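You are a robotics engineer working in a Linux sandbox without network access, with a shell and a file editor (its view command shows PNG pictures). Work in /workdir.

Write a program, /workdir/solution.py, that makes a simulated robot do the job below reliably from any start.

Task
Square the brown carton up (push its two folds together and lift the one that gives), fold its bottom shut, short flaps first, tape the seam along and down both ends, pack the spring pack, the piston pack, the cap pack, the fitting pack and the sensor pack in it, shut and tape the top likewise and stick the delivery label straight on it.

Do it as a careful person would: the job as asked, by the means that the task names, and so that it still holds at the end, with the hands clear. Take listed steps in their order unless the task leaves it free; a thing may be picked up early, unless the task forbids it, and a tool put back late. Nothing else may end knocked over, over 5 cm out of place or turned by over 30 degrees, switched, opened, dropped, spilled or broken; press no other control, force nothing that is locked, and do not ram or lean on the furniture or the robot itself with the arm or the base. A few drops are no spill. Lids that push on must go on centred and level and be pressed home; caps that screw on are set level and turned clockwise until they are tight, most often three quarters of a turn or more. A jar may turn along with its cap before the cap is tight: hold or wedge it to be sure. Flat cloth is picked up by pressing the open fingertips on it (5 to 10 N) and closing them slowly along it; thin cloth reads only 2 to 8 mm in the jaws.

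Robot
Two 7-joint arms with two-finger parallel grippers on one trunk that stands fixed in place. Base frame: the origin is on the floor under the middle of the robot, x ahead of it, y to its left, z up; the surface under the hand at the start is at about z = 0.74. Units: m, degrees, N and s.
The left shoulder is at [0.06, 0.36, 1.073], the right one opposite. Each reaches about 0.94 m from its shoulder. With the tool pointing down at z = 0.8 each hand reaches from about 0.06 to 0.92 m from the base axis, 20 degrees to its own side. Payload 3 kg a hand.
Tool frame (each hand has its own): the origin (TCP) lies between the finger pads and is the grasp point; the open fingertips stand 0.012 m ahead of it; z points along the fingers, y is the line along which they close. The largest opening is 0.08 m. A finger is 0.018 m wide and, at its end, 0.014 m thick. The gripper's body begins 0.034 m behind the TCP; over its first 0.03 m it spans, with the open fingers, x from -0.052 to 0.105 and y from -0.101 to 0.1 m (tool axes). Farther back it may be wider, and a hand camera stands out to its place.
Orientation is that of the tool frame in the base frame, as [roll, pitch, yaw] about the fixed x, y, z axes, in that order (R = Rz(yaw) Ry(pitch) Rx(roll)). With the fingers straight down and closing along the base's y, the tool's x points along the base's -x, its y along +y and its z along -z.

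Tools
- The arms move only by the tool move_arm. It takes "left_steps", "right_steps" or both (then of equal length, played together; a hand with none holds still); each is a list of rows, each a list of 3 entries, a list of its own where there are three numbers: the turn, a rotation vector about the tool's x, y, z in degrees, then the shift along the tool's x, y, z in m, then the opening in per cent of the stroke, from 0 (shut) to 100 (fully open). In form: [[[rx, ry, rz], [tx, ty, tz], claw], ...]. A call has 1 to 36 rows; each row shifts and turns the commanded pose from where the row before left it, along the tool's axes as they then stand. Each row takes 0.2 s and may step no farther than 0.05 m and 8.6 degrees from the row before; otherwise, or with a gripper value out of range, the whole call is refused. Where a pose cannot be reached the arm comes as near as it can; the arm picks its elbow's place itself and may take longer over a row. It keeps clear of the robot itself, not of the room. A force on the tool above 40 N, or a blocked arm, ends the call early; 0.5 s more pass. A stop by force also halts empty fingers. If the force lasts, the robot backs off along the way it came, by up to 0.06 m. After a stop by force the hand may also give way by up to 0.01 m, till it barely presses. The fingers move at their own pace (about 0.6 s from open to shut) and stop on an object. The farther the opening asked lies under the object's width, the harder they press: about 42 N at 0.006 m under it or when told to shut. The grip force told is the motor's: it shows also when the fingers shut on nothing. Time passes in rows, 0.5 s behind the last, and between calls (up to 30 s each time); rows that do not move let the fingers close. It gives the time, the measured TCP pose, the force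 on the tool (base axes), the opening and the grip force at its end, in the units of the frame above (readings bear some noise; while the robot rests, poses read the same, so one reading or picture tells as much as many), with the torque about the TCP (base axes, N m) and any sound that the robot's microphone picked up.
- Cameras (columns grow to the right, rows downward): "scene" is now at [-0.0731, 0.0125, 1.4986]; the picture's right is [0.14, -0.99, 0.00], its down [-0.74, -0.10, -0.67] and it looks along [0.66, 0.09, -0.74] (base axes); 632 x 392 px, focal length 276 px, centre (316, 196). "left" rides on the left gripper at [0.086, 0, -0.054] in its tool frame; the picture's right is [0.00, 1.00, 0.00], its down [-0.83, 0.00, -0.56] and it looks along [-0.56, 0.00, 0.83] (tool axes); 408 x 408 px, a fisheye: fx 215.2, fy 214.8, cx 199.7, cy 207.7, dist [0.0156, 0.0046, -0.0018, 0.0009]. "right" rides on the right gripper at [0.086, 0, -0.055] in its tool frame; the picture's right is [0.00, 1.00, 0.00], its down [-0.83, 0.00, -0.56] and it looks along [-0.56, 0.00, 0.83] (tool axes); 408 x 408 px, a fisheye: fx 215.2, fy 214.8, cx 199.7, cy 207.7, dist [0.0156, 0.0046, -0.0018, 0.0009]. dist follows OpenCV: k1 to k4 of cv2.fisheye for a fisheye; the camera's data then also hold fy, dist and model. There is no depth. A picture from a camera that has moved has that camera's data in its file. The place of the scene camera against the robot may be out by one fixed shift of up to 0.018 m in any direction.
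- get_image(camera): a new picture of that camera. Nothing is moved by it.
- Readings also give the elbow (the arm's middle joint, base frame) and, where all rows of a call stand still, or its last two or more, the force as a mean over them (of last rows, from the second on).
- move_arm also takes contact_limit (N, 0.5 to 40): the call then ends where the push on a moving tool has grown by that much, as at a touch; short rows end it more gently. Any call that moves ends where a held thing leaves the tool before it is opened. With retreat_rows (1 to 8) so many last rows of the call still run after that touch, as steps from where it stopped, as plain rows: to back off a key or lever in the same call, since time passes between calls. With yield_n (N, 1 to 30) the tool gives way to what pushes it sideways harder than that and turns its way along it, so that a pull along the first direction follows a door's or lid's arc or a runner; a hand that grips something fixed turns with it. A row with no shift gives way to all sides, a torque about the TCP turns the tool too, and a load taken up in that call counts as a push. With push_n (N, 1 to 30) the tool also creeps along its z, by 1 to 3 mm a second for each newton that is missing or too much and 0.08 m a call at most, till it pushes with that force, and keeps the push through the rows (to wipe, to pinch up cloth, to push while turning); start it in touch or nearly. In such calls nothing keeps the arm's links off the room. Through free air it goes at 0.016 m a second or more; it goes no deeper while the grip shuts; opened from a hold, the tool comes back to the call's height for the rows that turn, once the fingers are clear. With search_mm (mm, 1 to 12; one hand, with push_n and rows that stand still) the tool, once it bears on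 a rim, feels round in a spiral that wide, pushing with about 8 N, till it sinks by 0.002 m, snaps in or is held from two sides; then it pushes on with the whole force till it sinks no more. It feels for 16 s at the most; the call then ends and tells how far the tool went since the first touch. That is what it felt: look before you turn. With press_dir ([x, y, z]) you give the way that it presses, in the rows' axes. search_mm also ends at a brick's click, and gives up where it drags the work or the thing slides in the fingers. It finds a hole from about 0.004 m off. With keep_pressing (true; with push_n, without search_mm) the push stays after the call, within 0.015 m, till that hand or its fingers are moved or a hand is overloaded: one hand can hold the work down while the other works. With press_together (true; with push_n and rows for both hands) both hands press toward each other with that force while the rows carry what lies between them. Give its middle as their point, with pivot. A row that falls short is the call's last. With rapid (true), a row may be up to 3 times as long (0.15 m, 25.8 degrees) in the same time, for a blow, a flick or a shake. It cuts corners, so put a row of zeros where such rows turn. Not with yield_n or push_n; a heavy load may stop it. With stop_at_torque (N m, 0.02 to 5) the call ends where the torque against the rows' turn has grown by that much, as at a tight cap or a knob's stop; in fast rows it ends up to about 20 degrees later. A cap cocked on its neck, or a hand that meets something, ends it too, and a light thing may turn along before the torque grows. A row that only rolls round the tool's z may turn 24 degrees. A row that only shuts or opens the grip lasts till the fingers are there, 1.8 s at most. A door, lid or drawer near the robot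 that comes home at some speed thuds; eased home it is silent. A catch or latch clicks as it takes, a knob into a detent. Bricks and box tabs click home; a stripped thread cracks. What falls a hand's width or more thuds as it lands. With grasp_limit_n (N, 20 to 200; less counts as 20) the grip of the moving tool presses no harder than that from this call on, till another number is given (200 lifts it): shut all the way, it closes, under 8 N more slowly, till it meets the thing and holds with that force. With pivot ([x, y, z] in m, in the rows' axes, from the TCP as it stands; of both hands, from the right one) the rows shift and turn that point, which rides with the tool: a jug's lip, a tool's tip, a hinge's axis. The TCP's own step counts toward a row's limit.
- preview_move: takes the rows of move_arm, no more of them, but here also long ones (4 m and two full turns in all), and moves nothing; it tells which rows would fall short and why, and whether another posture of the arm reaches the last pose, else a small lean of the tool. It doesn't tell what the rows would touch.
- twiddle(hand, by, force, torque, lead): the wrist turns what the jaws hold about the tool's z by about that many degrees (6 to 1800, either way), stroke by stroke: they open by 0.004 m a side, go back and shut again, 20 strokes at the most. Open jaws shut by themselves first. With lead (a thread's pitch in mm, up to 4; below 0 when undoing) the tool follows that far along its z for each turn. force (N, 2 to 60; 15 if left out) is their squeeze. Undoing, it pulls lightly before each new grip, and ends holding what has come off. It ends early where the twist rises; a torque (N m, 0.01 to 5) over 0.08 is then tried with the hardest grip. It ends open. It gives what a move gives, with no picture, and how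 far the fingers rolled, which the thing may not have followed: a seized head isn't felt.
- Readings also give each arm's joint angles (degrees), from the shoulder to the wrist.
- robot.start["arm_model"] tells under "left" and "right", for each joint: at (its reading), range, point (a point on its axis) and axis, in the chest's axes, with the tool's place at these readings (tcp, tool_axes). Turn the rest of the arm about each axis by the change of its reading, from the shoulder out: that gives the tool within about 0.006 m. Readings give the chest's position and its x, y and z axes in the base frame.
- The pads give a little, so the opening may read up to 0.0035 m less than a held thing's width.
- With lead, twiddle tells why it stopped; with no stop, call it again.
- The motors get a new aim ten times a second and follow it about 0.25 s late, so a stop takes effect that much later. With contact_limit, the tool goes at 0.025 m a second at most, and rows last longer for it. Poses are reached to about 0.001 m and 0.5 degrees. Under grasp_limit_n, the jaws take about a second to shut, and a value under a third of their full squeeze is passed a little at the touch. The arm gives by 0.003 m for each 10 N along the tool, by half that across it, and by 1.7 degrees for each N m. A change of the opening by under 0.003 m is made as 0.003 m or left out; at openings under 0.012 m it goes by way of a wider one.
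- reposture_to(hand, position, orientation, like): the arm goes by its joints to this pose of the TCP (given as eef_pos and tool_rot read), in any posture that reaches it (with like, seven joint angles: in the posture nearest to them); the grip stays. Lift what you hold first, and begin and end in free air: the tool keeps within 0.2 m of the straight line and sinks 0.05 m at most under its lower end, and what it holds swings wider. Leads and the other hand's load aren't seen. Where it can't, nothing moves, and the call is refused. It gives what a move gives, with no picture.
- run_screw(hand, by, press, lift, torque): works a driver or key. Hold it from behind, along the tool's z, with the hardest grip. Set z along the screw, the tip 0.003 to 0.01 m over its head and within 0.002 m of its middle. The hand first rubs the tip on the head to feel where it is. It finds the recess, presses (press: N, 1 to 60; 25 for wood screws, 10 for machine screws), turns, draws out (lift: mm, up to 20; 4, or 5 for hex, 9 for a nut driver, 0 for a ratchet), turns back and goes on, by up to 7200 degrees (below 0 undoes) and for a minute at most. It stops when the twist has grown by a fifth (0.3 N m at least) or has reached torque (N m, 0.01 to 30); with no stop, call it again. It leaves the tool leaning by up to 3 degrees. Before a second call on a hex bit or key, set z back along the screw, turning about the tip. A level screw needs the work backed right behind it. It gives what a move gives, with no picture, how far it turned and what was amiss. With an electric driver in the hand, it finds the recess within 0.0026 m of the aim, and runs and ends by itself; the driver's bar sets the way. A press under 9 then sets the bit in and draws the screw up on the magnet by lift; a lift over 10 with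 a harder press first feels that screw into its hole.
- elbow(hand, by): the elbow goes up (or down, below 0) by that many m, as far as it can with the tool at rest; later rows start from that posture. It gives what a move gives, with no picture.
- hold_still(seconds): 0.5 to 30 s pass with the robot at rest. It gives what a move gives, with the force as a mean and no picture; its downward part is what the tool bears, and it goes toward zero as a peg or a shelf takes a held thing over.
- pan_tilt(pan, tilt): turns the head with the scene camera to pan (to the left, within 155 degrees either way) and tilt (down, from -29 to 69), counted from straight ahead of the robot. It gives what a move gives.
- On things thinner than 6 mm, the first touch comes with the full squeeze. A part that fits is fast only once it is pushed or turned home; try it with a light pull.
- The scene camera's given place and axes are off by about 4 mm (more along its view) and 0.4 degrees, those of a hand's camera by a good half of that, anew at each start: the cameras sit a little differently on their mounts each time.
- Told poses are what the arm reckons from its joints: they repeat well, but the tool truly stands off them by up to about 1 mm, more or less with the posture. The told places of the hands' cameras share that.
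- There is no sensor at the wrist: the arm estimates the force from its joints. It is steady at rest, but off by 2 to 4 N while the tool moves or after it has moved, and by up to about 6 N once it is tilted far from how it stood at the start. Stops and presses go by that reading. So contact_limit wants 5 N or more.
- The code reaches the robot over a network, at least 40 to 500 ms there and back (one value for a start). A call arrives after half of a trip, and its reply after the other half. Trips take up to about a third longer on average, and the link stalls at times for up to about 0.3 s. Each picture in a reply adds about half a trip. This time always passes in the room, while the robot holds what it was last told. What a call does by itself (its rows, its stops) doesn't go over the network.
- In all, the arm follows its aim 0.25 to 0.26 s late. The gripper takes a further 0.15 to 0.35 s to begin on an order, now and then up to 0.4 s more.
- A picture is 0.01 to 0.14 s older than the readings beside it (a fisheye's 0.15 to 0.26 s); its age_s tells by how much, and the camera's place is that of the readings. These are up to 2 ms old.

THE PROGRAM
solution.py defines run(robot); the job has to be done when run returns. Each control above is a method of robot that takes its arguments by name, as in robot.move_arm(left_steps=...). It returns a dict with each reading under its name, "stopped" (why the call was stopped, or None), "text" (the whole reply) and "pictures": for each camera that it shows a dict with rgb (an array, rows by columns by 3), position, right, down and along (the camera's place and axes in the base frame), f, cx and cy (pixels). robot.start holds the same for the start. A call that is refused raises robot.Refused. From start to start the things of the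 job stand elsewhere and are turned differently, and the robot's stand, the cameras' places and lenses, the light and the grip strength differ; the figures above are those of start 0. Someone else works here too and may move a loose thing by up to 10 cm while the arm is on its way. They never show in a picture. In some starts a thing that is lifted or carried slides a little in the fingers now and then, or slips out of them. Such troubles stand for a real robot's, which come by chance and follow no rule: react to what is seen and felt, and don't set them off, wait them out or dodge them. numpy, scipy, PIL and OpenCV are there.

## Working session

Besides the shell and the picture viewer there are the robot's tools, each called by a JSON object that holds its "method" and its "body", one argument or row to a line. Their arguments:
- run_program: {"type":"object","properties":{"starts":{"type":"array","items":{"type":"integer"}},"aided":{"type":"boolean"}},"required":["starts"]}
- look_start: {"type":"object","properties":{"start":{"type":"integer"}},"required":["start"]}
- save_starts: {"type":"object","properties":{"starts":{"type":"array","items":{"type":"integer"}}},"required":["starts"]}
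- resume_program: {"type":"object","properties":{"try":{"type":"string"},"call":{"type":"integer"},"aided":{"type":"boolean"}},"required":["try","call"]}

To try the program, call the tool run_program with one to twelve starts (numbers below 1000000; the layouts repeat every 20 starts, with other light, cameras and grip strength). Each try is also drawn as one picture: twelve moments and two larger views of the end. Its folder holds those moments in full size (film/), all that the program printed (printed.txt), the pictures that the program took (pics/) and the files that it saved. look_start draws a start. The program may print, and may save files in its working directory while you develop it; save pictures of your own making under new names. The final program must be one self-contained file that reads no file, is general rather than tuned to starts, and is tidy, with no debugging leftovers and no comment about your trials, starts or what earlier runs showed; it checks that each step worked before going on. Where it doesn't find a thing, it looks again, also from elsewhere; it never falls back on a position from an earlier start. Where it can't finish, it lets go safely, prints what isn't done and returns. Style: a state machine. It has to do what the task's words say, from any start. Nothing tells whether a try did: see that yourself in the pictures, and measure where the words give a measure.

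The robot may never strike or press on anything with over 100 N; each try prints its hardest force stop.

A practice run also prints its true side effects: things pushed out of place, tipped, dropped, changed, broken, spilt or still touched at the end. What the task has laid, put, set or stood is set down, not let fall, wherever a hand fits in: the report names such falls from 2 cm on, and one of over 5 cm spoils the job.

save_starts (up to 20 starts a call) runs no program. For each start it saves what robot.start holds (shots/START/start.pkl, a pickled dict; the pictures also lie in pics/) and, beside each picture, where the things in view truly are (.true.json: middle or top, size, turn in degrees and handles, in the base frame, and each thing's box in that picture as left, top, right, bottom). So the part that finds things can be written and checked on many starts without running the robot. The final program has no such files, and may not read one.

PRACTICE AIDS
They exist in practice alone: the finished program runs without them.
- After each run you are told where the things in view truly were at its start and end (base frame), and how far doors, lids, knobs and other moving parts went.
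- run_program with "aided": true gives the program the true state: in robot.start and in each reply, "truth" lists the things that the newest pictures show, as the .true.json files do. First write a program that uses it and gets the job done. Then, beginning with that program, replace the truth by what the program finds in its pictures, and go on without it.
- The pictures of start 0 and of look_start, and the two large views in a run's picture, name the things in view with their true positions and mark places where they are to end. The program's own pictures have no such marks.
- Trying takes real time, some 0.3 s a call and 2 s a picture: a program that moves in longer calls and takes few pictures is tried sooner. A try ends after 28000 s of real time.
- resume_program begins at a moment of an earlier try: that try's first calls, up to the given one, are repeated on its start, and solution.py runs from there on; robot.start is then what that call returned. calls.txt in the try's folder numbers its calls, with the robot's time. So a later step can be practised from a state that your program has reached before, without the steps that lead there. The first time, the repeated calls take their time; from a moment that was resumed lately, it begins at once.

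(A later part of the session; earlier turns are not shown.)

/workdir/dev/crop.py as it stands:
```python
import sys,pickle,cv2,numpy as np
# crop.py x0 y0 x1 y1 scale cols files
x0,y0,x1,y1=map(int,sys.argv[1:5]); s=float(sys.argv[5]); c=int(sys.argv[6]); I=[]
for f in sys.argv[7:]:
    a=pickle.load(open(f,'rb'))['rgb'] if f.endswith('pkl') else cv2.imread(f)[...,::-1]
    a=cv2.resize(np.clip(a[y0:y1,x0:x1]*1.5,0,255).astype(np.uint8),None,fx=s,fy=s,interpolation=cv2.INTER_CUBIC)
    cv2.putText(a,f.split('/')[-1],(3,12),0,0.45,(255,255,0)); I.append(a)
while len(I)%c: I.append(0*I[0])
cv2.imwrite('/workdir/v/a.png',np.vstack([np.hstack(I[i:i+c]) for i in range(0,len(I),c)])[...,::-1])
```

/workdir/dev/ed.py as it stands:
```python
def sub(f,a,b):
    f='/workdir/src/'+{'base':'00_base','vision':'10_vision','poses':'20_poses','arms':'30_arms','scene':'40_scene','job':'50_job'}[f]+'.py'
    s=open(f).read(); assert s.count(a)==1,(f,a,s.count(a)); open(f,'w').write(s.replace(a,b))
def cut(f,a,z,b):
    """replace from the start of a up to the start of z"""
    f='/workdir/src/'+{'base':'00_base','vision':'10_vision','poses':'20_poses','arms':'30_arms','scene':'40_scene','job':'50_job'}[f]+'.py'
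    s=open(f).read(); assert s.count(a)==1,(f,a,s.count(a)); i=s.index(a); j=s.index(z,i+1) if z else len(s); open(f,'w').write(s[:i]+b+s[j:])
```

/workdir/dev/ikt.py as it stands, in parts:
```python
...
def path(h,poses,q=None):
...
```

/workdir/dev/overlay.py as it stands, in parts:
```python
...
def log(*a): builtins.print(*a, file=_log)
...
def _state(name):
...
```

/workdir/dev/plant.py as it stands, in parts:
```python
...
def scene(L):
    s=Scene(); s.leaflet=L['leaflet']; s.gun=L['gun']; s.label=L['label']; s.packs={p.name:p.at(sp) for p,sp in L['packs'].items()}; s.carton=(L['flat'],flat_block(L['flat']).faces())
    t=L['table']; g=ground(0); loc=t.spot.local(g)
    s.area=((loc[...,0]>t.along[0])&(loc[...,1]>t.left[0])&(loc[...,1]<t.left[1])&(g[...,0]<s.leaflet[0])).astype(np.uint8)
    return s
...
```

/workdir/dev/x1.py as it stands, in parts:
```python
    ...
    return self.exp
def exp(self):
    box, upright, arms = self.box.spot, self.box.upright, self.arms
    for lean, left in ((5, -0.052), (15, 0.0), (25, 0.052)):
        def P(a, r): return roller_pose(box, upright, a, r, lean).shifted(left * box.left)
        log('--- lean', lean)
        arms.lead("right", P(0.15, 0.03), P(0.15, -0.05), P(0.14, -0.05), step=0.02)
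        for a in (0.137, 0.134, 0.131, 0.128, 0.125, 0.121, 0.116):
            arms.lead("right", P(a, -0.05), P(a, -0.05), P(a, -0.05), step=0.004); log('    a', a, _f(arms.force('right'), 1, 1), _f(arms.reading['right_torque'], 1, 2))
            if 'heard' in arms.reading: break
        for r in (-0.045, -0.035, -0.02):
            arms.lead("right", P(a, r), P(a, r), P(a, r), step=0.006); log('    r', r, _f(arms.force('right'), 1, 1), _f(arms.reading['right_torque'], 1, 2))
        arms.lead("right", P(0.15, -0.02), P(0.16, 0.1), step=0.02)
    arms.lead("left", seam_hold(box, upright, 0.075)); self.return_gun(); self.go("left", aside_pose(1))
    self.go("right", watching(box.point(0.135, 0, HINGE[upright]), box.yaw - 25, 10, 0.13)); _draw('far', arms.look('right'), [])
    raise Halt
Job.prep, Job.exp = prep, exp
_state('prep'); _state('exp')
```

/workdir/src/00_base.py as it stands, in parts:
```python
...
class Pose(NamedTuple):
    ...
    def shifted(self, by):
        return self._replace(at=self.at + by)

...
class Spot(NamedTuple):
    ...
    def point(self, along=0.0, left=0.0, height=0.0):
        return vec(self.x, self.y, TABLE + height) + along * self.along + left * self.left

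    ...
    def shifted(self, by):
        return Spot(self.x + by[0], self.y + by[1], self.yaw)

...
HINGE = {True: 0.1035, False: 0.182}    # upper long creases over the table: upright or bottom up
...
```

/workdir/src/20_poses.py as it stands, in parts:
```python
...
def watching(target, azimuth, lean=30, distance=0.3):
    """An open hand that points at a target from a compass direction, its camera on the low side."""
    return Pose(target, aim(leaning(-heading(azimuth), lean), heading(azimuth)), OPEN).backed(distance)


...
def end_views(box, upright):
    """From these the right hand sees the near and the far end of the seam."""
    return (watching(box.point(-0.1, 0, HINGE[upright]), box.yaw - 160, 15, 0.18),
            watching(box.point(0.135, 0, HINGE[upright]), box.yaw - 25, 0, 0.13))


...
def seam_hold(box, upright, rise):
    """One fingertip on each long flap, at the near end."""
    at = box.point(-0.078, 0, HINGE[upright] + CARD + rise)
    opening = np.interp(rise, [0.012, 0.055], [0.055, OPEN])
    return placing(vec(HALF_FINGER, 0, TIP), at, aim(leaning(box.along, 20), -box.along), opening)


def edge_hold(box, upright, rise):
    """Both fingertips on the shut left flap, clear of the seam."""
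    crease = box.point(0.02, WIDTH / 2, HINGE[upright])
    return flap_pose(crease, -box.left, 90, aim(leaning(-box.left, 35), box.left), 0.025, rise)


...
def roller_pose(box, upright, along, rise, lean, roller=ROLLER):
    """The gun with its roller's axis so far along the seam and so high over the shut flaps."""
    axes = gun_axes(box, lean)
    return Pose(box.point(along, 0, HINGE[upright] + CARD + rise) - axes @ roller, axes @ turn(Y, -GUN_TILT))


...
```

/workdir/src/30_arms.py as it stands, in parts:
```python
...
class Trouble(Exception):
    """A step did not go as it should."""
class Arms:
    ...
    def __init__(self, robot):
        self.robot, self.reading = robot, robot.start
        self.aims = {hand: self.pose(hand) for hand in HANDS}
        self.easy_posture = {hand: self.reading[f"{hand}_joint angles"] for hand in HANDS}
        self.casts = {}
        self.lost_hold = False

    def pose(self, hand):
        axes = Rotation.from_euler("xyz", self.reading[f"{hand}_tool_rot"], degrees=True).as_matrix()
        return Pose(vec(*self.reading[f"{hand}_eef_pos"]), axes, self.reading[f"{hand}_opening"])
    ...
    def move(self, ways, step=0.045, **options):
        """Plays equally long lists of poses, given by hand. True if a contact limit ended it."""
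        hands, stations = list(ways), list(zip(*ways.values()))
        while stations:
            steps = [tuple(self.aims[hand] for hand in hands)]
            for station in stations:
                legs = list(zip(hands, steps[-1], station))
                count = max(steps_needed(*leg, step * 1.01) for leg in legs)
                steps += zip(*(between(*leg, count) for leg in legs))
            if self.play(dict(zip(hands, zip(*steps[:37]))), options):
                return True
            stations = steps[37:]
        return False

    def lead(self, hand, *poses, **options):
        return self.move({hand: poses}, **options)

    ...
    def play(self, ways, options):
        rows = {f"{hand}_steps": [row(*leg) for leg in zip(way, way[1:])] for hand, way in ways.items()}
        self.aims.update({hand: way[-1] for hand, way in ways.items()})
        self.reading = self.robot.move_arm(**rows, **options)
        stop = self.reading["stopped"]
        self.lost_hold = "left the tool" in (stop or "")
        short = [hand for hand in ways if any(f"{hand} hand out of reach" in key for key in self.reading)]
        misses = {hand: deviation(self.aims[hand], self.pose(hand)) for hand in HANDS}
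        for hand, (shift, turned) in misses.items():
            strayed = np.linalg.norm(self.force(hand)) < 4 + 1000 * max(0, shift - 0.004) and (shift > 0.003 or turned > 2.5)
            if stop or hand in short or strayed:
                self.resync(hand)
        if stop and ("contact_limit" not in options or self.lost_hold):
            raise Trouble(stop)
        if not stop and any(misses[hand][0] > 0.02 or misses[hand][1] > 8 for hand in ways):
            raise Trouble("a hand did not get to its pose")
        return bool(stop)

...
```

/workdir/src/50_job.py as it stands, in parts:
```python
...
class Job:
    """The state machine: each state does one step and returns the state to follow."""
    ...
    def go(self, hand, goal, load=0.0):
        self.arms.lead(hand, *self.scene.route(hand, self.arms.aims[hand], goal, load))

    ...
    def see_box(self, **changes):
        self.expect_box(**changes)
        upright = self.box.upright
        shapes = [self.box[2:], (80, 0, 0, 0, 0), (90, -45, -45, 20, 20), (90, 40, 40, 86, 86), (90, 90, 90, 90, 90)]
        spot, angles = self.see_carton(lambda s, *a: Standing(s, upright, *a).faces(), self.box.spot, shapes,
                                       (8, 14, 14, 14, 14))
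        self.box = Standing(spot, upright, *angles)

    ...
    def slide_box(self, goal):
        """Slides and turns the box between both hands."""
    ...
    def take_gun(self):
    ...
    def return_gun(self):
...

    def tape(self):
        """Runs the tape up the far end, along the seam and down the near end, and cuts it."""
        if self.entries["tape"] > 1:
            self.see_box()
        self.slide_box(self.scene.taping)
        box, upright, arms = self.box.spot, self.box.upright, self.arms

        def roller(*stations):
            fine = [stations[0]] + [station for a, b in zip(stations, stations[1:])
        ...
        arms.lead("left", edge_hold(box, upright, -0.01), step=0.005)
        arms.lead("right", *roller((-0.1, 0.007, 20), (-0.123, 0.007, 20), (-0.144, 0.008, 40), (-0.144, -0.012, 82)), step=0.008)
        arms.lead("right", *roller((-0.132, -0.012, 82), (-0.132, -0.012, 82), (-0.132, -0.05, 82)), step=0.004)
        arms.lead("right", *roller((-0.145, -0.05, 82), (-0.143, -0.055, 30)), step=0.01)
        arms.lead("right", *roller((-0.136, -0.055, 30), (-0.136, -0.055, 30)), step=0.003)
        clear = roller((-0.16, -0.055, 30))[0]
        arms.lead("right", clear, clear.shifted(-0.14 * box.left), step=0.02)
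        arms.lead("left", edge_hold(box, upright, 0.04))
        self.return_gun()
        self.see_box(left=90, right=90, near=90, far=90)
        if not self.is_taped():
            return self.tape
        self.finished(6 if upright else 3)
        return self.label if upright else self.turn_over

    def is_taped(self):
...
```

View /workdir/runs/063_start13/f136_trouble.jpg

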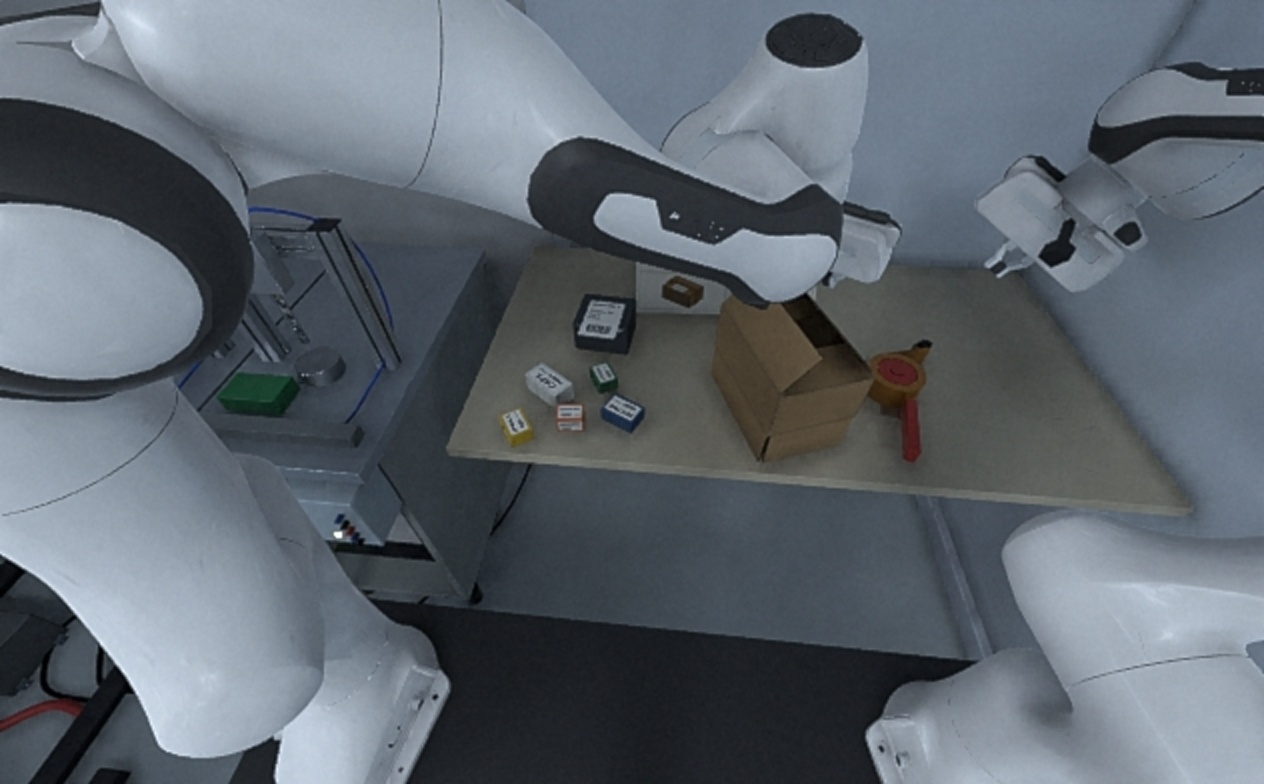

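{"method": "resume_program", "body": {
  "try": "058_start13",
  "call": 119,
  "aided": true
}}

```text
start 13: the program ran to its end; ended at 314 s after 32 calls; force stops 0; side effects: sp carton back bottom is still touched; sp carton front bottom is still touched; sp gun is still touched; picture: runs/064_start13/film.png
truly, at the start (base frame, m): brown carton middle [0.536, -0.172, 0.742], turned -85.0 degrees; spring pack middle [0.488, 0.286, 0.756], turned 34.0 degrees; brown carton inside top [0.492, -0.176, 0.823], turned -85.0 degrees; piston pack middle [0.543, 0.091, 0.755], turned 63.0 degrees; cap pack middle [0.629, 0.245, 0.761], turned 54.0 degrees; fitting pack middle [0.634, 0.141, 0.755], turned 30.0 degrees; sensor pack middle [0.735, 0.003, 0.758], turned -82.0 degrees; delivery label middle [0.75, 0.157, 0.815], turned -95.0 degrees; brown carton left wall middle [0.532, -0.132, 0.748], turned to 2.0 degrees (shut 90.0, open 0.0); brown carton left bottom flap middle [0.445, -0.141, 0.748], turned to 0.0 degrees (shut 90.0, open 0.0); brown carton front bottom flap middle [0.445, -0.181, 0.742], turned to 0.0 degrees (shut 90.0, open 0.0); brown carton left top flap middle [0.62, -0.124, 0.748], turned to 0.0 degrees (shut 90.0, open 0.0); brown carton back wall middle [0.552, -0.331, 0.751], turned to 178.0 degrees (shut 90.0, open 0.0); brown carton back bottom flap middle [0.461, -0.34, 0.751], turned to 0.0 degrees (shut 90.0, open 0.0); brown carton front top flap middle [0.627, -0.163, 0.742], turned to 0.0 degrees (shut 90.0, open 0.0); label feeder middle [0.775, 0.155, 0.777], turned -95.0 degrees
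truly, at the end (base frame, m): brown carton middle [0.63, -0.276, 0.871], turned 20.0 degrees; brown carton inside top [0.602, -0.199, 0.916], turned 20.0 degrees; piston pack middle [0.543, 0.091, 0.755], turned 63.0 degrees; cap pack middle [0.595, 0.245, 0.761], turned 54.0 degrees; fitting pack middle [0.634, 0.141, 0.755], turned 30.0 degrees; sensor pack middle [0.52, 0.188, 0.758], turned -83.0 degrees; delivery label middle [0.75, 0.157, 0.815], turned -95.0 degrees; brown carton left bottom flap middle [0.526, -0.227, 0.918], turned to 89.7 degrees (shut 90.0, open 0.0); red tape gun middle [0.8, -0.18, 1.129], turned 24.0 degrees; brown carton left wall middle [0.488, -0.241, 0.871], turned to 89.9 degrees (shut 90.0, open 0.0); brown carton front bottom flap middle [0.616, -0.238, 0.922], turned to 89.6 degrees (shut 90.0, open 0.0); brown carton back bottom flap middle [0.588, -0.16, 0.922], turned to 90.0 degrees (shut 90.0, open 0.0); brown carton back wall middle [0.574, -0.122, 0.871], turned to 90.1 degrees (shut 90.0, open 0.0); brown carton right bottom flap middle [0.678, -0.171, 0.918], turned to 89.7 degrees (shut 90.0, open 0.0); brown carton left top flap middle [0.488, -0.241, 0.784], turned to 0.0 degrees (shut 90.0, open 0.0); brown carton back top flap middle [0.574, -0.123, 0.78], turned to 0.9 degrees (shut 90.0, open 0.0)
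truly, parts that move: brown carton left wall turns from 90 (shut) to 0 (open) degrees: 2 at the start, 2 to 89.9 on the way, 89.9 at the end; brown carton left bottom flap turns from 90 (shut) to 0 (open) degrees: 0 at the start, 0 to 89.7 on the way, 89.7 at the end; brown carton front bottom flap turns from 90 (shut) to 0 (open) degrees: 0 at the start, 0 to 89.6 on the way, 89.6 at the end; brown carton left top flap turns from 90 (shut) to 0 (open) degrees: 0 at the start, 0 to 0 on the way, 0 at the end; brown carton back wall turns from 90 (shut) to 0 (open) degrees: 178 at the start, 90.1 to 178 on the way, 90.1 at the end; brown carton back bottom flap turns from 90 (shut) to 0 (open) degrees: 0 at the start, 0 to 90 on the way, 90 at the end; brown carton front top flap turns from 90 (shut) to 0 (open) degrees: 0 at the start, 0 to 0.8 on the way, 0.3 at the end; brown carton right bottom flap turns from 90 (shut) to 0 (open) degrees: 86.8 at the start, 86.4 to 89.7 on the way, 89.7 at the end
[151] HALT a hand did not get to its pose
[151] halted
[151] real 121 s
```

```bash
cd /workdir; ./lg 064_start13 137 160 | cut -c1-260
```

```text
# /workdir/runs/064_start13
137 293s :2113 L(532,-226,940)F(0,-0,12) miss6/1 C_left_B=90 C_front_B=88 C_back_B=89 C_right_B=90
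138 296s :2114 R(746,-143,1138)F(1,0,-5) o22.1/22N red_tape_gun=(768,-136,1103)y24t90
==== exp (call 138, real 74 s)
--- lean 5
139 298s :2121 R(766,-192,1058)F(1,-1,-4) o22.1/22N C=(631,-274,871)y21t90 red_tape_gun=(786,-185,1021)y26t90
140 299s :2123 R(765,-192,1057) o22.1/22N red_tape_gun=(784,-186,1021)y26t90
 a 0.137 (1.0,-0.6,-3.1) (-0.50,0.01,0.48)
141 301s :2123 R(762,-193,1058)F(4,1,-5) o22.1/22N red_tape_gun=(782,-187,1022)y25t90
 a 0.134 (3.8,1.0,-4.8) (-0.36,-0.18,0.53)
142 302s :2123 R(759,-194,1058)F(4,2,-6) o22.1/22N red_tape_gun=(780,-188,1022)y24t90
 a 0.131 (4.1,1.7,-5.5) (-0.21,-0.41,0.54)
143 303s :2123 R(757,-195,1057)F(6,2,-6) o22.1/22N red_tape_gun=(778,-189,1022)y24t90
 a 0.128 (5.5,2.2,-5.6) (-0.12,-0.46,0.46)
144 304s :2123 R(755,-196,1058)F(5,1,-5) miss3/1 o22.4/22N red_tape_gun=(776,-189,1022)y24t90
 a 0.125 (5.0,1.3,-5.2) (-0.12,-0.47,0.54)
145 305s :2123 R(750,-198,1058)F(6,2,-5) o22.7/22N C=(631,-276,871)y20t90 red_tape_gun=(772,-191,1023)y23t90
 a 0.121 (6.3,1.8,-4.8) (-0.08,-0.47,0.58)
146 307s :2123 R(746,-199,1057)F(4,2,-6) miss3/1 o23.4/22N red_tape_gun=(769,-192,1023)y21t90
 a 0.116 (4.5,2.3,-5.6) (0.02,-0.59,0.52)
147 308s :2126 R(746,-200,1063)F(6,1,-6) miss2/1 o23.4/22N red_tape_gun=(769,-193,1028)y20t90
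 r -0.045 (6.0,1.1,-5.9) (-0.07,-0.46,0.44)
148 310s :2126 R(745,-200,1073)F(4,2,-6) o23.4/22N red_tape_gun=(769,-192,1038)y20t90
 r -0.035 (4.0,1.8,-5.7) (-0.15,-0.64,0.38)
149 311s :2126 R(746,-200,1088)F(4,-0,-4) o23.4/22N red_tape_gun=(769,-192,1053)y20t90
 r -0.02 (3.7,-0.1,-4.2) (-0.15,-0.47,0.35)
150 313s :2127 R(780,-186,1166)F(1,-1,-7) miss41/0 o22.1/22N q(-15,71,58,24,20,105,86) {'right hand out of reach, approached as far as the arm can': 'row 7 (row 7: the arm is stretched; short by 0.021 m and 0.0 degrees)'} red_tape_gun=(800,-180,1129)y24t90
!!!! HALT a hand did not get to its pose
!!!! halted
!!!! real 121 s
```

```bash
cd /workdir; grep -n -i -E "far|roller|lean" dev/ex13.py | head -20; python3 - <<'E'
s=open('dev/x1.py').read()
a=s.index('def exp'); b=s.index('    arms.lead("left", seam_hold(box, upright, 0.075)); self.return')
s=s[:a]+'''def exp(self):
    box, upright, arms = self.box.spot, self.box.upright, self.arms
    def at(a, r, lean, step=0.004):
        p = roller_pose(box, upright, a, r, lean); arms.lead("right", p, p, p, step=step); log('    at', a, r, lean)
        return 'heard' in arms.reading
    for lean, depth in ((5, -0.055), (15, -0.055), (5, -0.04)):
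        log('--- lean', lean)
        at(0.145, depth, lean, 0.02)
        for a in (0.133, 0.129, 0.125, 0.12):
            if at(a, depth, lean): break
        else:
            for r in (0.004, 0.008, 0.016):
                if at(0.124, depth + r, lean): break
            else:
                at(0.145, depth, lean, 0.02); continue
        break
    for r in (-0.04, -0.03, -0.02, -0.01, -0.005): at(0.125, r, lean, 0.006)
    for a, r in ((0.122, 0.004), (0.117, 0.008), (0.1, 0.007), (0.08, 0.007), (0.06, 0.007)): at(a, r, 8, 0.006)
    at(0.06, 0.05, 8, 0.02); arms.lead("right", arms.aims["right"].shifted(-0.2 * box.left))
'''+s[b:]
open('dev/x1.py','w').write(s)
E
./build resume=064_start13:138 trouble=0 extra=dev/x1.py
```

```text
['align', 'clear', 'crack', 'crease', 'inspect', 'label', 'pack', 'shut', 'splay', 'square', 'stand', 'survey', 'tape', 'turn_over']
```

{"method": "resume_program", "body": {
  "try": "064_start13",
  "call": 138,
  "aided": true
}}

```text
start 13: the program ran to its end; ended at 368 s after 43 calls; force stops 0; side effects: none; picture: runs/065_start13/film.png
truly, at the start (base frame, m): brown carton middle [0.536, -0.172, 0.742], turned -85.0 degrees; spring pack middle [0.488, 0.286, 0.756], turned 34.0 degrees; brown carton inside top [0.492, -0.176, 0.823], turned -85.0 degrees; piston pack middle [0.543, 0.091, 0.755], turned 63.0 degrees; cap pack middle [0.629, 0.245, 0.761], turned 54.0 degrees; fitting pack middle [0.634, 0.141, 0.755], turned 30.0 degrees; sensor pack middle [0.735, 0.003, 0.758], turned -82.0 degrees; delivery label middle [0.75, 0.157, 0.815], turned -95.0 degrees; brown carton left wall middle [0.532, -0.132, 0.748], turned to 2.0 degrees (shut 90.0, open 0.0); brown carton left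 bottom flap middle [0.445, -0.141, 0.748], turned to 0.0 degrees (shut 90.0, open 0.0); brown carton front bottom flap middle [0.445, -0.181, 0.742], turned to 0.0 degrees (shut 90.0, open 0.0); brown carton left top flap middle [0.62, -0.124, 0.748], turned to 0.0 degrees (shut 90.0, open 0.0); brown carton back wall middle [0.552, -0.331, 0.751], turned to 178.0 degrees (shut 90.0, open 0.0); brown carton back bottom flap middle [0.461, -0.34, 0.751], turned to 0.0 degrees (shut 90.0, open 0.0); brown carton front top flap middle [0.627, -0.163, 0.742], turned to 0.0 degrees (shut 90.0, open 0.0); label feeder middle [0.775, 0.155, 0.777], turned -95.0 degrees
truly, at the end (base frame, m): brown carton middle [0.631, -0.274, 0.871], turned 21.0 degrees; spring pack middle [0.488, 0.286, 0.756], turned 34.0 degrees; brown carton inside top [0.602, -0.198, 0.916], turned 21.0 degrees; piston pack middle [0.543, 0.091, 0.755], turned 63.0 degrees; cap pack middle [0.595, 0.245, 0.761], turned 54.0 degrees; fitting pack middle [0.634, 0.141, 0.755], turned 30.0 degrees; sensor pack middle [0.52, 0.188, 0.758], turned -83.0 degrees; delivery label middle [0.75, 0.157, 0.815], turned -95.0 degrees; brown carton right bottom flap middle [0.678, -0.169, 0.918], turned to 89.9 degrees (shut 90.0, open 0.0); brown carton right wall middle [0.716, -0.154, 0.871], turned to 89.8 degrees (shut 90.0, open 0.0); brown carton front bottom flap middle [0.616, -0.236, 0.922], turned to 90.2 degrees (shut 90.0, open 0.0); brown carton back bottom flap middle [0.587, -0.159, 0.922], turned to 90.2 degrees (shut 90.0, open 0.0); brown carton back wall middle [0.573, -0.121, 0.871], turned to 90.2 degrees (shut 90.0, open 0.0); brown carton right top flap middle [0.716, -0.155, 0.784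], turned to -0.0 degrees (shut 90.0, open 0.0); brown carton left bottom flap middle [0.526, -0.227, 0.918], turned to 89.9 degrees (shut 90.0, open 0.0); brown carton front top flap middle [0.631, -0.274, 0.78], turned to 0.5 degrees (shut 90.0, open 0.0)
truly, parts that move: brown carton left wall turns from 90 (shut) to 0 (open) degrees: 2 at the start, 2 to 89.9 on the way, 89.8 at the end; brown carton left bottom flap turns from 90 (shut) to 0 (open) degrees: 0 at the start, 0 to 90 on the way, 89.9 at the end; brown carton front bottom flap turns from 90 (shut) to 0 (open) degrees: 0 at the start, 0 to 90.2 on the way, 90.2 at the end; brown carton left top flap turns from 90 (shut) to 0 (open) degrees: 0 at the start, 0 to 0 on the way, 0 at the end; brown carton back wall turns from 90 (shut) to 0 (open) degrees: 178 at the start, 90.1 to 178 on the way, 90.2 at the end; brown carton back bottom flap turns from 90 (shut) to 0 (open) degrees: 0 at the start, 0 to 90.3 on the way, 90.2 at the end; brown carton front top flap turns from 90 (shut) to 0 (open) degrees: 0 at the start, 0 to 0.8 on the way, 0.5 at the end; brown carton right bottom flap turns from 90 (shut) to 0 (open) degrees: 86.8 at the start, 86.4 to 90 on the way, 89.9 at the end
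[181] halted
[181] real 250 s
```

```bash
cd /workdir; grep -E "^(13[89]|1[4-7][0-9]) |^    at|^---" runs/065_start13/log.txt | sed -E 's/ (at|exp)[>a-z_]*:[0-9]+//; s/red_tape_gun=[^ ]*//' | awk '/^    at/{printf " <%s\n",$0;next}{printf "%s",substr($0,1,130)}' | head -36; ls dev/ex1[3-7].py; grep -n -E "\.05[05]|0\.06" dev/ex13.py | head
```

```text
--- lean 5139 298s  R(753,-141,1052)F(0,-0,-5) o22.1/22N C=(632,-275,871)y21t90 spring=(488,286,756)y34 C_inside=()y21 piston=(543,91,755)y6 <    at 0.145 -0.055 5
140 299s  R(742,-145,1052)F(2,1,-4) o22.1/22N  <    at 0.133 -0.055 5
141 301s  R(740,-147,1053)F(5,2,-5) miss2/1 o22.1/22N  <    at 0.129 -0.055 5
142 302s  R(736,-148,1053)F(6,1,-5) o22.4/22N  <    at 0.125 -0.055 5
143 303s  R(731,-150,1053)F(5,2,-5) miss2/2 o23.0/22N  <    at 0.12 -0.055 5
144 305s  R(734,-149,1056)F(2,1,-4) o22.7/22N  <    at 0.124 -0.051000000000000004 5
145 306s  R(734,-148,1060)F(4,-0,-6) o22.7/22N  <    at 0.124 -0.047 5
146 307s  R(734,-148,1068)F(4,2,-6) o22.7/22N  <    at 0.124 -0.039 5
147 309s  R(753,-141,1053)F(-0,-1,-4) o22.1/22N  <    at 0.145 -0.055 5
--- lean 15148 310s  R(724,-152,1053)F(2,-0,-5) o22.1/23N  <    at 0.145 -0.055 15
149 312s  R(713,-156,1053)F(6,1,-4) o22.1/22N  <    at 0.133 -0.055 15
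150 313s  R(710,-158,1053)F(6,2,-3) miss3/1 o22.1/22N  <    at 0.129 -0.055 15
151 314s  R(706,-159,1053)F(7,3,-3) miss2/1 o22.7/22N  <    at 0.125 -0.055 15
152 316s  R(702,-161,1054)F(6,2,-4) miss3/2 o23.4/22N  <    at 0.12 -0.055 15
153 317s  R(704,-160,1057)F(2,1,-6) o23.0/23N  <    at 0.124 -0.051000000000000004 15
154 318s  R(705,-160,1061)F(3,0,-4) o23.0/22N  <    at 0.124 -0.047 15
155 320s  R(704,-160,1068)F(4,0,-5) o22.7/22N  <    at 0.124 -0.039 15
156 321s  R(723,-152,1052)F(1,0,-4) o22.1/22N  <    at 0.145 -0.055 15
--- lean 5157 323s  R(754,-142,1068) o22.1/22N  <    at 0.145 -0.04 5
158 324s  R(742,-145,1068)F(5,0,-4) o22.1/22N  <    at 0.133 -0.04 5
159 326s  R(739,-147,1068)F(6,2,-4) o22.1/22N  <    at 0.129 -0.04 5
160 327s  R(736,-148,1067)F(7,2,-4) o22.4/22N {'heard': 'rip'}  <    at 0.125 -0.04 5
161 328s  R(736,-148,1067)F(7,2,-4) o22.4/22N  <    at 0.125 -0.04 5
162 330s  R(735,-148,1078)F(5,2,-5) o22.4/22N {'heard': 'rip'}  <    at 0.125 -0.03 5
163 331s  R(735,-148,1087)F(4,0,-3) o22.4/22N  <    at 0.125 -0.02 5
164 332s  R(735,-148,1098)F(4,0,-5) o22.4/22N  <    at 0.125 -0.01 5
165 334s  R(735,-149,1103)F(5,-1,-6) o22.4/22N {'heard': 'rip'}  <    at 0.125 -0.005 5
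166 335s  R(723,-153,1113)F(4,1,-0) o22.7/22N {'heard': 'rip'}  <    at 0.122 0.004 8
167 337s  R(718,-154,1116)F(5,0,-3) o22.7/22N  <    at 0.117 0.008 8
168 338s  R(703,-160,1116)F(6,2,-2) o24.3/22N  <    at 0.1 0.007 8
169 340s  R(683,-167,1117)F(5,2,0) o26.2/22N  <    at 0.08 0.007 8
170 342s  R(664,-174,1118)F(4,-1,5) miss3/1 o27.5/22N  <    at 0.06 0.007 8
171 344s  R(663,-175,1158)F(1,0,-5) o22.1/22N {'heard': 'rip'}  <    at 0.06 0.05 8
172 345s  :2134 R(734,-362,1158)F(1,-0,-4) o22.1/22N {'heard': 'snap'} 173 347s  :2135 L(532,-226,1015) 174 352s  return_gun:2135 R(607,-547,793) o22.1/22N 175 354s  return_gun:2135 R(607,-547,767) o22.1/22N 176 356s  return_gun>jaws:2135 R(607,-547,766)F(2,-1,3) 177 358s  return_gun:2135 R(608,-548,897) 178 361s  go:2135 L(499,261,1101) C_front_T=0179 367s  go:2136 R(749,-155,1050) C_right_wall=90 C_right_T=-0dev/ex13.py
dev/ex14.py
dev/ex15.py
dev/ex16.py
dev/ex17.py
2:    b=Bot(robot); b.cmd['right'][2]=0; b.cmd['left'][2]=0.055
6:    b.go(left=K(-0.008,0.055),step=0.004)
7:    c=C+0.15*a-0.055*Z
12:        b.go(right=G(s,-0.055,5),step=0.004); ft(b,'right','wall %g'%s)
19:    b.go(left=[K(0.03,0.055),up(K(0.08,0.055),-0.03*a+0.1*w)]); allang(b,'left off')
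20:    b.go(left=cam_pose(C+0.2*w+0.06*Z+0.02*a,C+0.08*a,w+Z)); b.look('left','s1'); b.look('scene','s2'); allang(b,'looked'); b.show()
```

```bash
cd /workdir; python3 dev/crop.py 150 120 500 480 2 1 runs/065_start13/f181_far.jpg; sed -n 7,18p dev/ex13.py | cut -c1-220
```

```text
    c=C+0.15*a-0.055*Z
    p,R=b.cmd['right'][:2]
    b.go(right=[(p-0.08*Z,R),gun2(V(0.66,-0.38,0.88),-a,5),gun2(c-0.15*w+0.01*a,-a,5),gun2(c,-a,5)]); b.look('scene'); allang(b,'ready'); print(b.truth('red tape gun'))
    def G(s,dz,lam): return gun2(C+s*a+dz*Z,-a,lam)
    for s in (0.135,0.130,0.125):
        b.go(right=G(s,-0.055,5),step=0.004); ft(b,'right','wall %g'%s)
    print(b.truth('red tape gun'))
    for dz in (-0.04,-0.02,-0.005):
        b.go(right=G(0.125,dz,5),step=0.006); ft(b,'right','up %g'%dz)
    for s,dz in ((0.122,0.004),(0.117,0.008),(0.10,0.007),(0.08,0.007),(0.05,0.007)):
        b.go(right=G(s,dz,8),step=0.006); ft(b,'right','top %g'%s)
    b.look('scene','s0'); allang(b,'top'); print(b.truth('red tape gun'))
```

View /workdir/v/a.png

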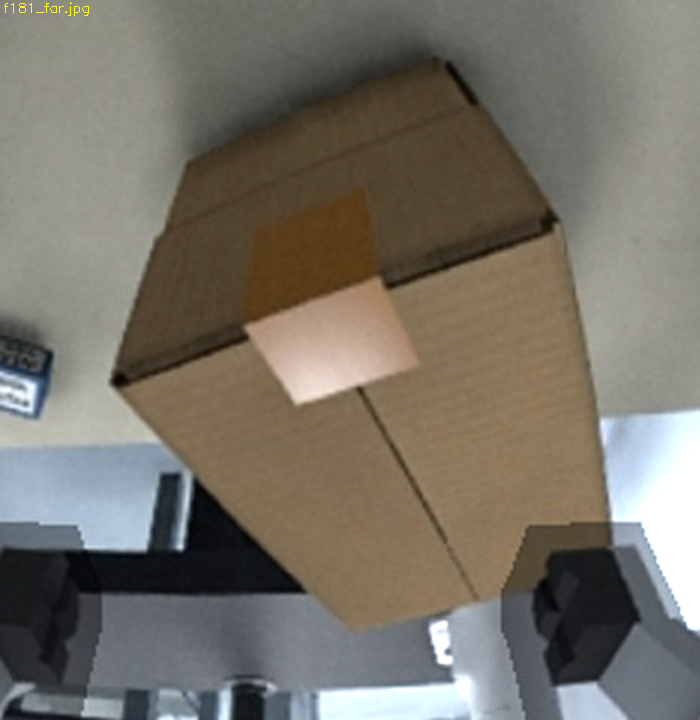

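```bash
cd /workdir
python3 - <<'E'
import sys; sys.path.insert(0,'dev')
from ed import *
sub('arms',"""        self.lost_hold = False

""","""        self.lost_hold = False
        self.heard = ""                     # during the last move

""")
sub('arms',"""        hands, stations = list(ways), list(zip(*ways.values()))
""","""        hands, stations = list(ways), list(zip(*ways.values()))
        self.heard = ""
""")
sub('arms',"""        stop = self.reading["stopped"]
""","""        self.heard += self.reading.get("heard", "")
        stop = self.reading["stopped"]
""")
cut('job','    def tape(self):','        self.return_gun()\n        self.see_box(left=90','''    def roll(self, step, *stations):
        """Leads the gun's roller through stations, given as (along the seam, over the flaps, lean)."""
        fine = [stations[0]] + [station for a, b in zip(stations, stations[1:])
                                for station in np.linspace(a, b, 2 + int(abs(a[2] - b[2]) / 8))[1:]]
        self.arms.lead("right", *(roller_pose(self.box.spot, self.box.upright, *station) for station in fine), step=step)

    def tack(self):
        """Presses the tape's end on the far wall till it is heard to come off the roll."""
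        for depth, lean in ((0.04, 15), (0.038, 20), (0.034, 10), (0.03, 15), (0.03, 5)):
            self.roll(0.02, (0.142, -depth, lean))
            self.roll(0.004, *[(0.123, -depth, lean)] * 3)
            if "rip" in self.arms.heard:
                return lean
        raise Trouble("the tape does not stick")

    def tape(self):
        """Runs the tape up the far end, along the seam and down the near end, and cuts it."""
        if self.entries["tape"] > 1:
            self.see_box()
        self.slide_box(self.scene.taping)
        box, upright, arms = self.box.spot, self.box.upright, self.arms
        self.take_gun()
        arms.lead("right", roller_pose(box, upright, 0.0, 0.04, 8).shifted(-0.2 * box.left))
        self.go("left", seam_hold(box, upright, 0.075))
        arms.lead("left", *(seam_hold(box, upright, rise) for rise in (0.055, 0.04, 0.025, 0.012, -0.008)), step=0.007)
        self.roll(0.03, (0.1, 0.04, 8), (0.147, 0.03, 15), (0.145, -0.01, 15))
        lean = self.tack()
        self.roll(0.005, (0.123, -0.005, lean), (0.124, 0.014, lean), (0.117, 0.014, 8), (0.117, 0.007, 8), (0.05, 0.007, 8))
        arms.lead("left", seam_hold(box, upright, 0.012).shifted(0.02 * Z), edge_hold(box, upright, 0.03).shifted(0.04 * box.left),
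                  edge_hold(box, upright, 0.01))
        arms.lead("left", edge_hold(box, upright, -0.01), step=0.005)
        self.roll(0.008, (-0.1, 0.007, 20), (-0.123, 0.007, 20), (-0.144, 0.008, 40))
        self.roll(0.016, (-0.144, 0.008, 40), (-0.142, -0.012, 82))
        self.roll(0.004, (-0.131, -0.012, 82), (-0.131, -0.012, 82), (-0.131, -0.042, 82))
        self.roll(0.016, (-0.145, -0.042, 82), (-0.145, -0.068, 45), (-0.145, -0.068, 30))
        self.roll(0.003, (-0.136, -0.068, 30), (-0.136, -0.068, 30))
        clear = roller_pose(box, upright, -0.16, -0.06, 30)
        arms.lead("right", clear, clear.shifted(-0.14 * box.left), step=0.02)
        arms.lead("left", edge_hold(box, upright, 0.04))
''')
sub('poses','''watching(box.point(0.135, 0, HINGE[upright]), box.yaw - 25, 0, 0.13))''','''watching(box.point(0.135, 0, HINGE[upright]), box.yaw - 25, 10, 0.13))''')
E
cat > /tmp/x.py <<'E'
import re
src=open('/workdir/src/50_job.py').read()
body=src[src.index("        self.roll(0.03, (0.1, 0.04, 8), (0.147"):src.index("        if not self.is_taped")]
body=body.replace("self.roll(0.03, (0.1, 0.04, 8), (0.147","self.roll(0.03, (0.147")
open('/workdir/dev/x2.py','w').write('''
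def exp(self):
    if 1:
        box, upright, arms = self.box.spot, self.box.upright, self.arms
'''+body+'''        self.is_taped(); raise Halt
Job.exp = exp; _state('exp')
''')
E
python3 /tmp/x.py; ./build resume=064_start13:138 trouble=0 extra=dev/x2.py
```

```text
['align', 'clear', 'crack', 'crease', 'inspect', 'label', 'pack', 'shut', 'splay', 'square', 'stand', 'survey', 'tape', 'turn_over']
```

{"method": "resume_program", "body": {
  "try": "064_start13",
  "call": 138,
  "aided": true
}}

```text
start 13: the program ran to its end; ended at 376 s after 31 calls; force stops 0; side effects: none; picture: runs/066_start13/film.png
truly, at the start (base frame, m): brown carton middle [0.536, -0.172, 0.742], turned -85.0 degrees; spring pack middle [0.488, 0.286, 0.756], turned 34.0 degrees; brown carton inside top [0.492, -0.176, 0.823], turned -85.0 degrees; piston pack middle [0.543, 0.091, 0.755], turned 63.0 degrees; cap pack middle [0.629, 0.245, 0.761], turned 54.0 degrees; fitting pack middle [0.634, 0.141, 0.755], turned 30.0 degrees; sensor pack middle [0.735, 0.003, 0.758], turned -82.0 degrees; delivery label middle [0.75, 0.157, 0.815], turned -95.0 degrees; brown carton left wall middle [0.532, -0.132, 0.748], turned to 2.0 degrees (shut 90.0, open 0.0); brown carton left bottom flap middle [0.445, -0.141, 0.748], turned to 0.0 degrees (shut 90.0, open 0.0); brown carton front bottom flap middle [0.445, -0.181, 0.742], turned to 0.0 degrees (shut 90.0, open 0.0); brown carton left top flap middle [0.62, -0.124, 0.748], turned to 0.0 degrees (shut 90.0, open 0.0); brown carton back wall middle [0.552, -0.331, 0.751], turned to 178.0 degrees (shut 90.0, open 0.0); brown carton back bottom flap middle [0.461, -0.34, 0.751], turned to 0.0 degrees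 (shut 90.0, open 0.0); brown carton front top flap middle [0.627, -0.163, 0.742], turned to 0.0 degrees (shut 90.0, open 0.0); label feeder middle [0.775, 0.155, 0.777], turned -95.0 degrees
truly, at the end (base frame, m): brown carton middle [0.633, -0.273, 0.871], turned 21.0 degrees; spring pack middle [0.488, 0.286, 0.756], turned 34.0 degrees; brown carton inside top [0.604, -0.197, 0.916], turned 21.0 degrees; piston pack middle [0.543, 0.091, 0.755], turned 63.0 degrees; cap pack middle [0.595, 0.245, 0.761], turned 54.0 degrees; fitting pack middle [0.634, 0.141, 0.755], turned 30.0 degrees; sensor pack middle [0.52, 0.188, 0.758], turned -83.0 degrees; delivery label middle [0.75, 0.157, 0.815], turned -95.0 degrees; brown carton front bottom flap middle [0.619, -0.235, 0.922], turned to 90.2 degrees (shut 90.0, open 0.0); brown carton left bottom flap middle [0.528, -0.226, 0.918], turned to 89.9 degrees (shut 90.0, open 0.0); brown carton back bottom flap middle [0.589, -0.158, 0.922], turned to 90.2 degrees (shut 90.0, open 0.0); brown carton left wall middle [0.49, -0.24, 0.871], turned to 89.9 degrees (shut 90.0, open 0.0); brown carton back wall middle [0.575, -0.12, 0.871], turned to 90.1 degrees (shut 90.0, open 0.0); brown carton front top flap middle [0.633, -0.273, 0.78], turned to 0.6 degrees (shut 90.0, open 0.0); brown carton left top flap middle [0.49, -0.24, 0.784], turned to 0.0 degrees (shut 90.0, open 0.0); brown carton back top flap middle [0.575, -0.121, 0.78], turned to 1.3 degrees (shut 90.0, open 0.0)
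truly, parts that move: brown carton left wall turns from 90 (shut) to 0 (open) degrees: 2 at the start, 2 to 89.9 on the way, 89.9 at the end; brown carton left bottom flap turns from 90 (shut) to 0 (open) degrees: 0 at the start, 0 to 90 on the way, 89.9 at the end; brown carton front bottom flap turns from 90 (shut) to 0 (open) degrees: 0 at the start, 0 to 90.3 on the way, 90.2 at the end; brown carton left top flap turns from 90 (shut) to 0 (open) degrees: 0 at the start, 0 to 0 on the way, 0 at the end; brown carton back wall turns from 90 (shut) to 0 (open) degrees: 178 at the start, 90.1 to 178 on the way, 90.1 at the end; brown carton back bottom flap turns from 90 (shut) to 0 (open) degrees: 0 at the start, 0 to 90.3 on the way, 90.2 at the end; brown carton front top flap turns from 90 (shut) to 0 (open) degrees: 0 at the start, -0.1 to 0.9 on the way, 0.6 at the end; brown carton back top flap turns from 90 (shut) to 0 (open) degrees: 0.6 at the start, 0.2 to 1.3 on the way, 1.3 at the end
[169] halted
[169] real 198 s
```

```bash
cd /workdir; ./lg 066_start13 139 155 | cut -c1-200;  python3 dev/ends.py 066_start13
```

```text
# /workdir/runs/066_start13
139 297s roll:2122 R(724,-152,1099) o22.1/21N C=(631,-275,871)y21t90 spring=(488,286,756)y34 piston=(543,91,755)y63 cap=(595,245,761)y54 sensor=(520,188,758)y-83 delivery_label=(750,157,815)y-95 C_lef
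140 298s tack>roll:2123 R(720,-153,1068)F(1,-1,-4) o22.1/22N red_tape_gun=(746,-145,1036)y22t90
141 300s tack>roll:2123 R(705,-160,1069)F(6,2,-4) miss3/1 o22.7/22N {'heard': 'rip'} red_tape_gun=(732,-150,1038)y21t90
142 307s roll:2124 R(657,-176,1118)F(3,2,5) miss4/1 o22.1/22N {'heard': 'rip, rip, rip'} red_tape_gun=(679,-169,1083)y23t90
143 311s :2125 L(598,-134,951) C_right_wall=90
144 312s :2127 L(598,-135,939)F(-0,2,16) miss8/1
145 321s roll:2128 R(401,-273,1099)F(3,-0,-4) o22.1/22N {'heard': 'rip, rip, rip, rip'} red_tape_gun=(436,-261,1077)y21t90
146 322s roll:2128 R(384,-279,1092)F(1,-0,-4) miss3/0 o22.1/22N red_tape_gun=(420,-267,1074)y21t90
147 326s roll:2129 R(307,-308,971)F(2,0,-5) miss2/0 o22.1/22N red_tape_gun=(345,-295,983)y21t90
148 329s roll:2130 R(316,-304,941)F(-3,-2,-2) o22.4/22N {'heard': 'rip, rip'} C=(634,-274,871)y21t90 red_tape_gun=(355,-291,952)y21t90
149 332s roll:2131 R(409,-270,1030)F(-8,-4,1) o22.1/22N red_tape_gun=(441,-259,1005)y21t90
150 334s roll:2132 R(415,-267,1032)F(-12,-6,8) miss3/1 o23.7/22N red_tape_gun=(445,-257,1005)y22t91
151 336s :2134 R(445,-406,1037)F(1,-2,-4) miss3/0 o22.4/22N {'heard': 'snap'} red_tape_gun=(477,-396,1012)y21t90
152 337s :2135 L(598,-135,981)
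153 342s return_gun:2136 R(609,-546,792) miss2/0 o22.1/22N red_tape_gun=(645,-526,793)y5t1
154 344s return_gun:2136 R(608,-546,768)F(2,-1,-3) miss3/0 o22.1/22N STOP row 1 (right hand): touch red_tape_gun=(645,-525,769)y5
155 346s return_gun>jaws:2136 R(608,-546,768)
```

View /tmp/m.jpg

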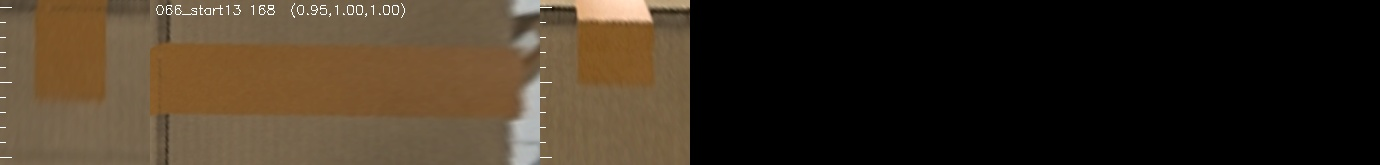

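```bash
cd /workdir; python3 - <<'E'
import sys; sys.path.insert(0,'dev')
from ed import *
sub('job',"((0.04, 15), (0.038, 20), (0.034, 10), (0.03, 15), (0.03, 5))","((0.048, 15), (0.048, 20), (0.044, 10), (0.038, 15), (0.034, 5))")
sub('job',"(-0.131, -0.042, 82))","(-0.131, -0.045, 82))")
E
cat >> /tmp/x.py <<'E'
s=open('/workdir/dev/x2.py').read()
a=s.index("        self.roll(0.016, (-0.145, -0.042"); b=s.index("        clear = ")
s=s[:a]+'''        self.roll(0.016, (-0.145, -0.045, 82), (-0.145, -0.085, 60))
        for a, r, l in ((-0.138, -0.088, 56), (-0.138, -0.086, 50), (-0.138, -0.083, 46), (-0.138, -0.078, 42), (-0.137, -0.072, 38), (-0.136, -0.066, 34), (-0.136, -0.06, 30)):
            self.roll(0.004, (a, r, l), (a, r, l)); log('    at', a, r, l)
            if 'snap' in arms.heard: break
'''+s[b:]
open('/workdir/dev/x2.py','w').write(s)
E
python3 /tmp/x.py; ./build resume=064_start13:138 trouble=0 extra=dev/x2.py
```

```text
['align', 'clear', 'crack', 'crease', 'inspect', 'label', 'pack', 'shut', 'splay', 'square', 'stand', 'survey', 'tape', 'turn_over']
```

{"method": "resume_program", "body": {
  "try": "064_start13",
  "call": 138,
  "aided": true
}}

```text
start 13: the program ran to its end; ended at 386 s after 37 calls; force stops 0; side effects: none; picture: runs/067_start13/film.png
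truly, at the start (base frame, m): brown carton middle [0.536, -0.172, 0.742], turned -85.0 degrees; spring pack middle [0.488, 0.286, 0.756], turned 34.0 degrees; brown carton inside top [0.492, -0.176, 0.823], turned -85.0 degrees; piston pack middle [0.543, 0.091, 0.755], turned 63.0 degrees; cap pack middle [0.629, 0.245, 0.761], turned 54.0 degrees; fitting pack middle [0.634, 0.141, 0.755], turned 30.0 degrees; sensor pack middle [0.735, 0.003, 0.758], turned -82.0 degrees; delivery label middle [0.75, 0.157, 0.815], turned -95.0 degrees; brown carton left wall middle [0.532, -0.132, 0.748], turned to 2.0 degrees (shut 90.0, open 0.0); brown carton left bottom flap middle [0.445, -0.141, 0.748], turned to 0.0 degrees (shut 90.0, open 0.0); brown carton front bottom flap middle [0.445, -0.181, 0.742], turned to 0.0 degrees (shut 90.0, open 0.0); brown carton left top flap middle [0.62, -0.124, 0.748], turned to 0.0 degrees (shut 90.0, open 0.0); brown carton back wall middle [0.552, -0.331, 0.751], turned to 178.0 degrees (shut 90.0, open 0.0); brown carton back bottom flap middle [0.461, -0.34, 0.751], turned to 0.0 degrees (shut 90.0, open 0.0); brown carton front top flap middle [0.627, -0.163, 0.742], turned to 0.0 degrees (shut 90.0, open 0.0); label feeder middle [0.775, 0.155, 0.777], turned -95.0 degrees
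truly, at the end (base frame, m): brown carton middle [0.633, -0.274, 0.871], turned 21.0 degrees; spring pack middle [0.488, 0.286, 0.756], turned 34.0 degrees; brown carton inside top [0.604, -0.198, 0.916], turned 21.0 degrees; piston pack middle [0.543, 0.091, 0.755], turned 63.0 degrees; cap pack middle [0.595, 0.245, 0.761], turned 54.0 degrees; fitting pack middle [0.634, 0.141, 0.755], turned 30.0 degrees; sensor pack middle [0.52, 0.188, 0.758], turned -83.0 degrees; delivery label middle [0.75, 0.157, 0.815], turned -95.0 degrees; brown carton front bottom flap middle [0.618, -0.236, 0.922], turned to 90.2 degrees (shut 90.0, open 0.0); brown carton left bottom flap middle [0.528, -0.226, 0.918], turned to 89.9 degrees (shut 90.0, open 0.0); brown carton back bottom flap middle [0.589, -0.159, 0.922], turned to 90.2 degrees (shut 90.0, open 0.0); brown carton left wall middle [0.49, -0.241, 0.871], turned to 89.9 degrees (shut 90.0, open 0.0); brown carton back wall middle [0.574, -0.121, 0.871], turned to 90.1 degrees (shut 90.0, open 0.0); brown carton front top flap middle [0.633, -0.273, 0.78], turned to 0.8 degrees (shut 90.0, open 0.0); brown carton left top flap middle [0.49, -0.241, 0.784], turned to 0.0 degrees (shut 90.0, open 0.0); brown carton back top flap middle [0.575, -0.121, 0.78], turned to 0.6 degrees (shut 90.0, open 0.0)
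truly, parts that move: brown carton left wall turns from 90 (shut) to 0 (open) degrees: 2 at the start, 2 to 89.9 on the way, 89.9 at the end; brown carton left bottom flap turns from 90 (shut) to 0 (open) degrees: 0 at the start, 0 to 90 on the way, 89.9 at the end; brown carton front bottom flap turns from 90 (shut) to 0 (open) degrees: 0 at the start, 0 to 90.3 on the way, 90.2 at the end; brown carton left top flap turns from 90 (shut) to 0 (open) degrees: 0 at the start, 0 to 0 on the way, 0 at the end; brown carton back wall turns from 90 (shut) to 0 (open) degrees: 178 at the start, 90.1 to 178 on the way, 90.1 at the end; brown carton back bottom flap turns from 90 (shut) to 0 (open) degrees: 0 at the start, 0 to 90.3 on the way, 90.2 at the end; brown carton front top flap turns from 90 (shut) to 0 (open) degrees: 0 at the start, 0 to 1.2 on the way, 0.8 at the end; brown carton back top flap turns from 90 (shut) to 0 (open) degrees: 0.6 at the start, 0 to 1.2 on the way, 0.6 at the end
[175] halted
[175] real 214 s
```

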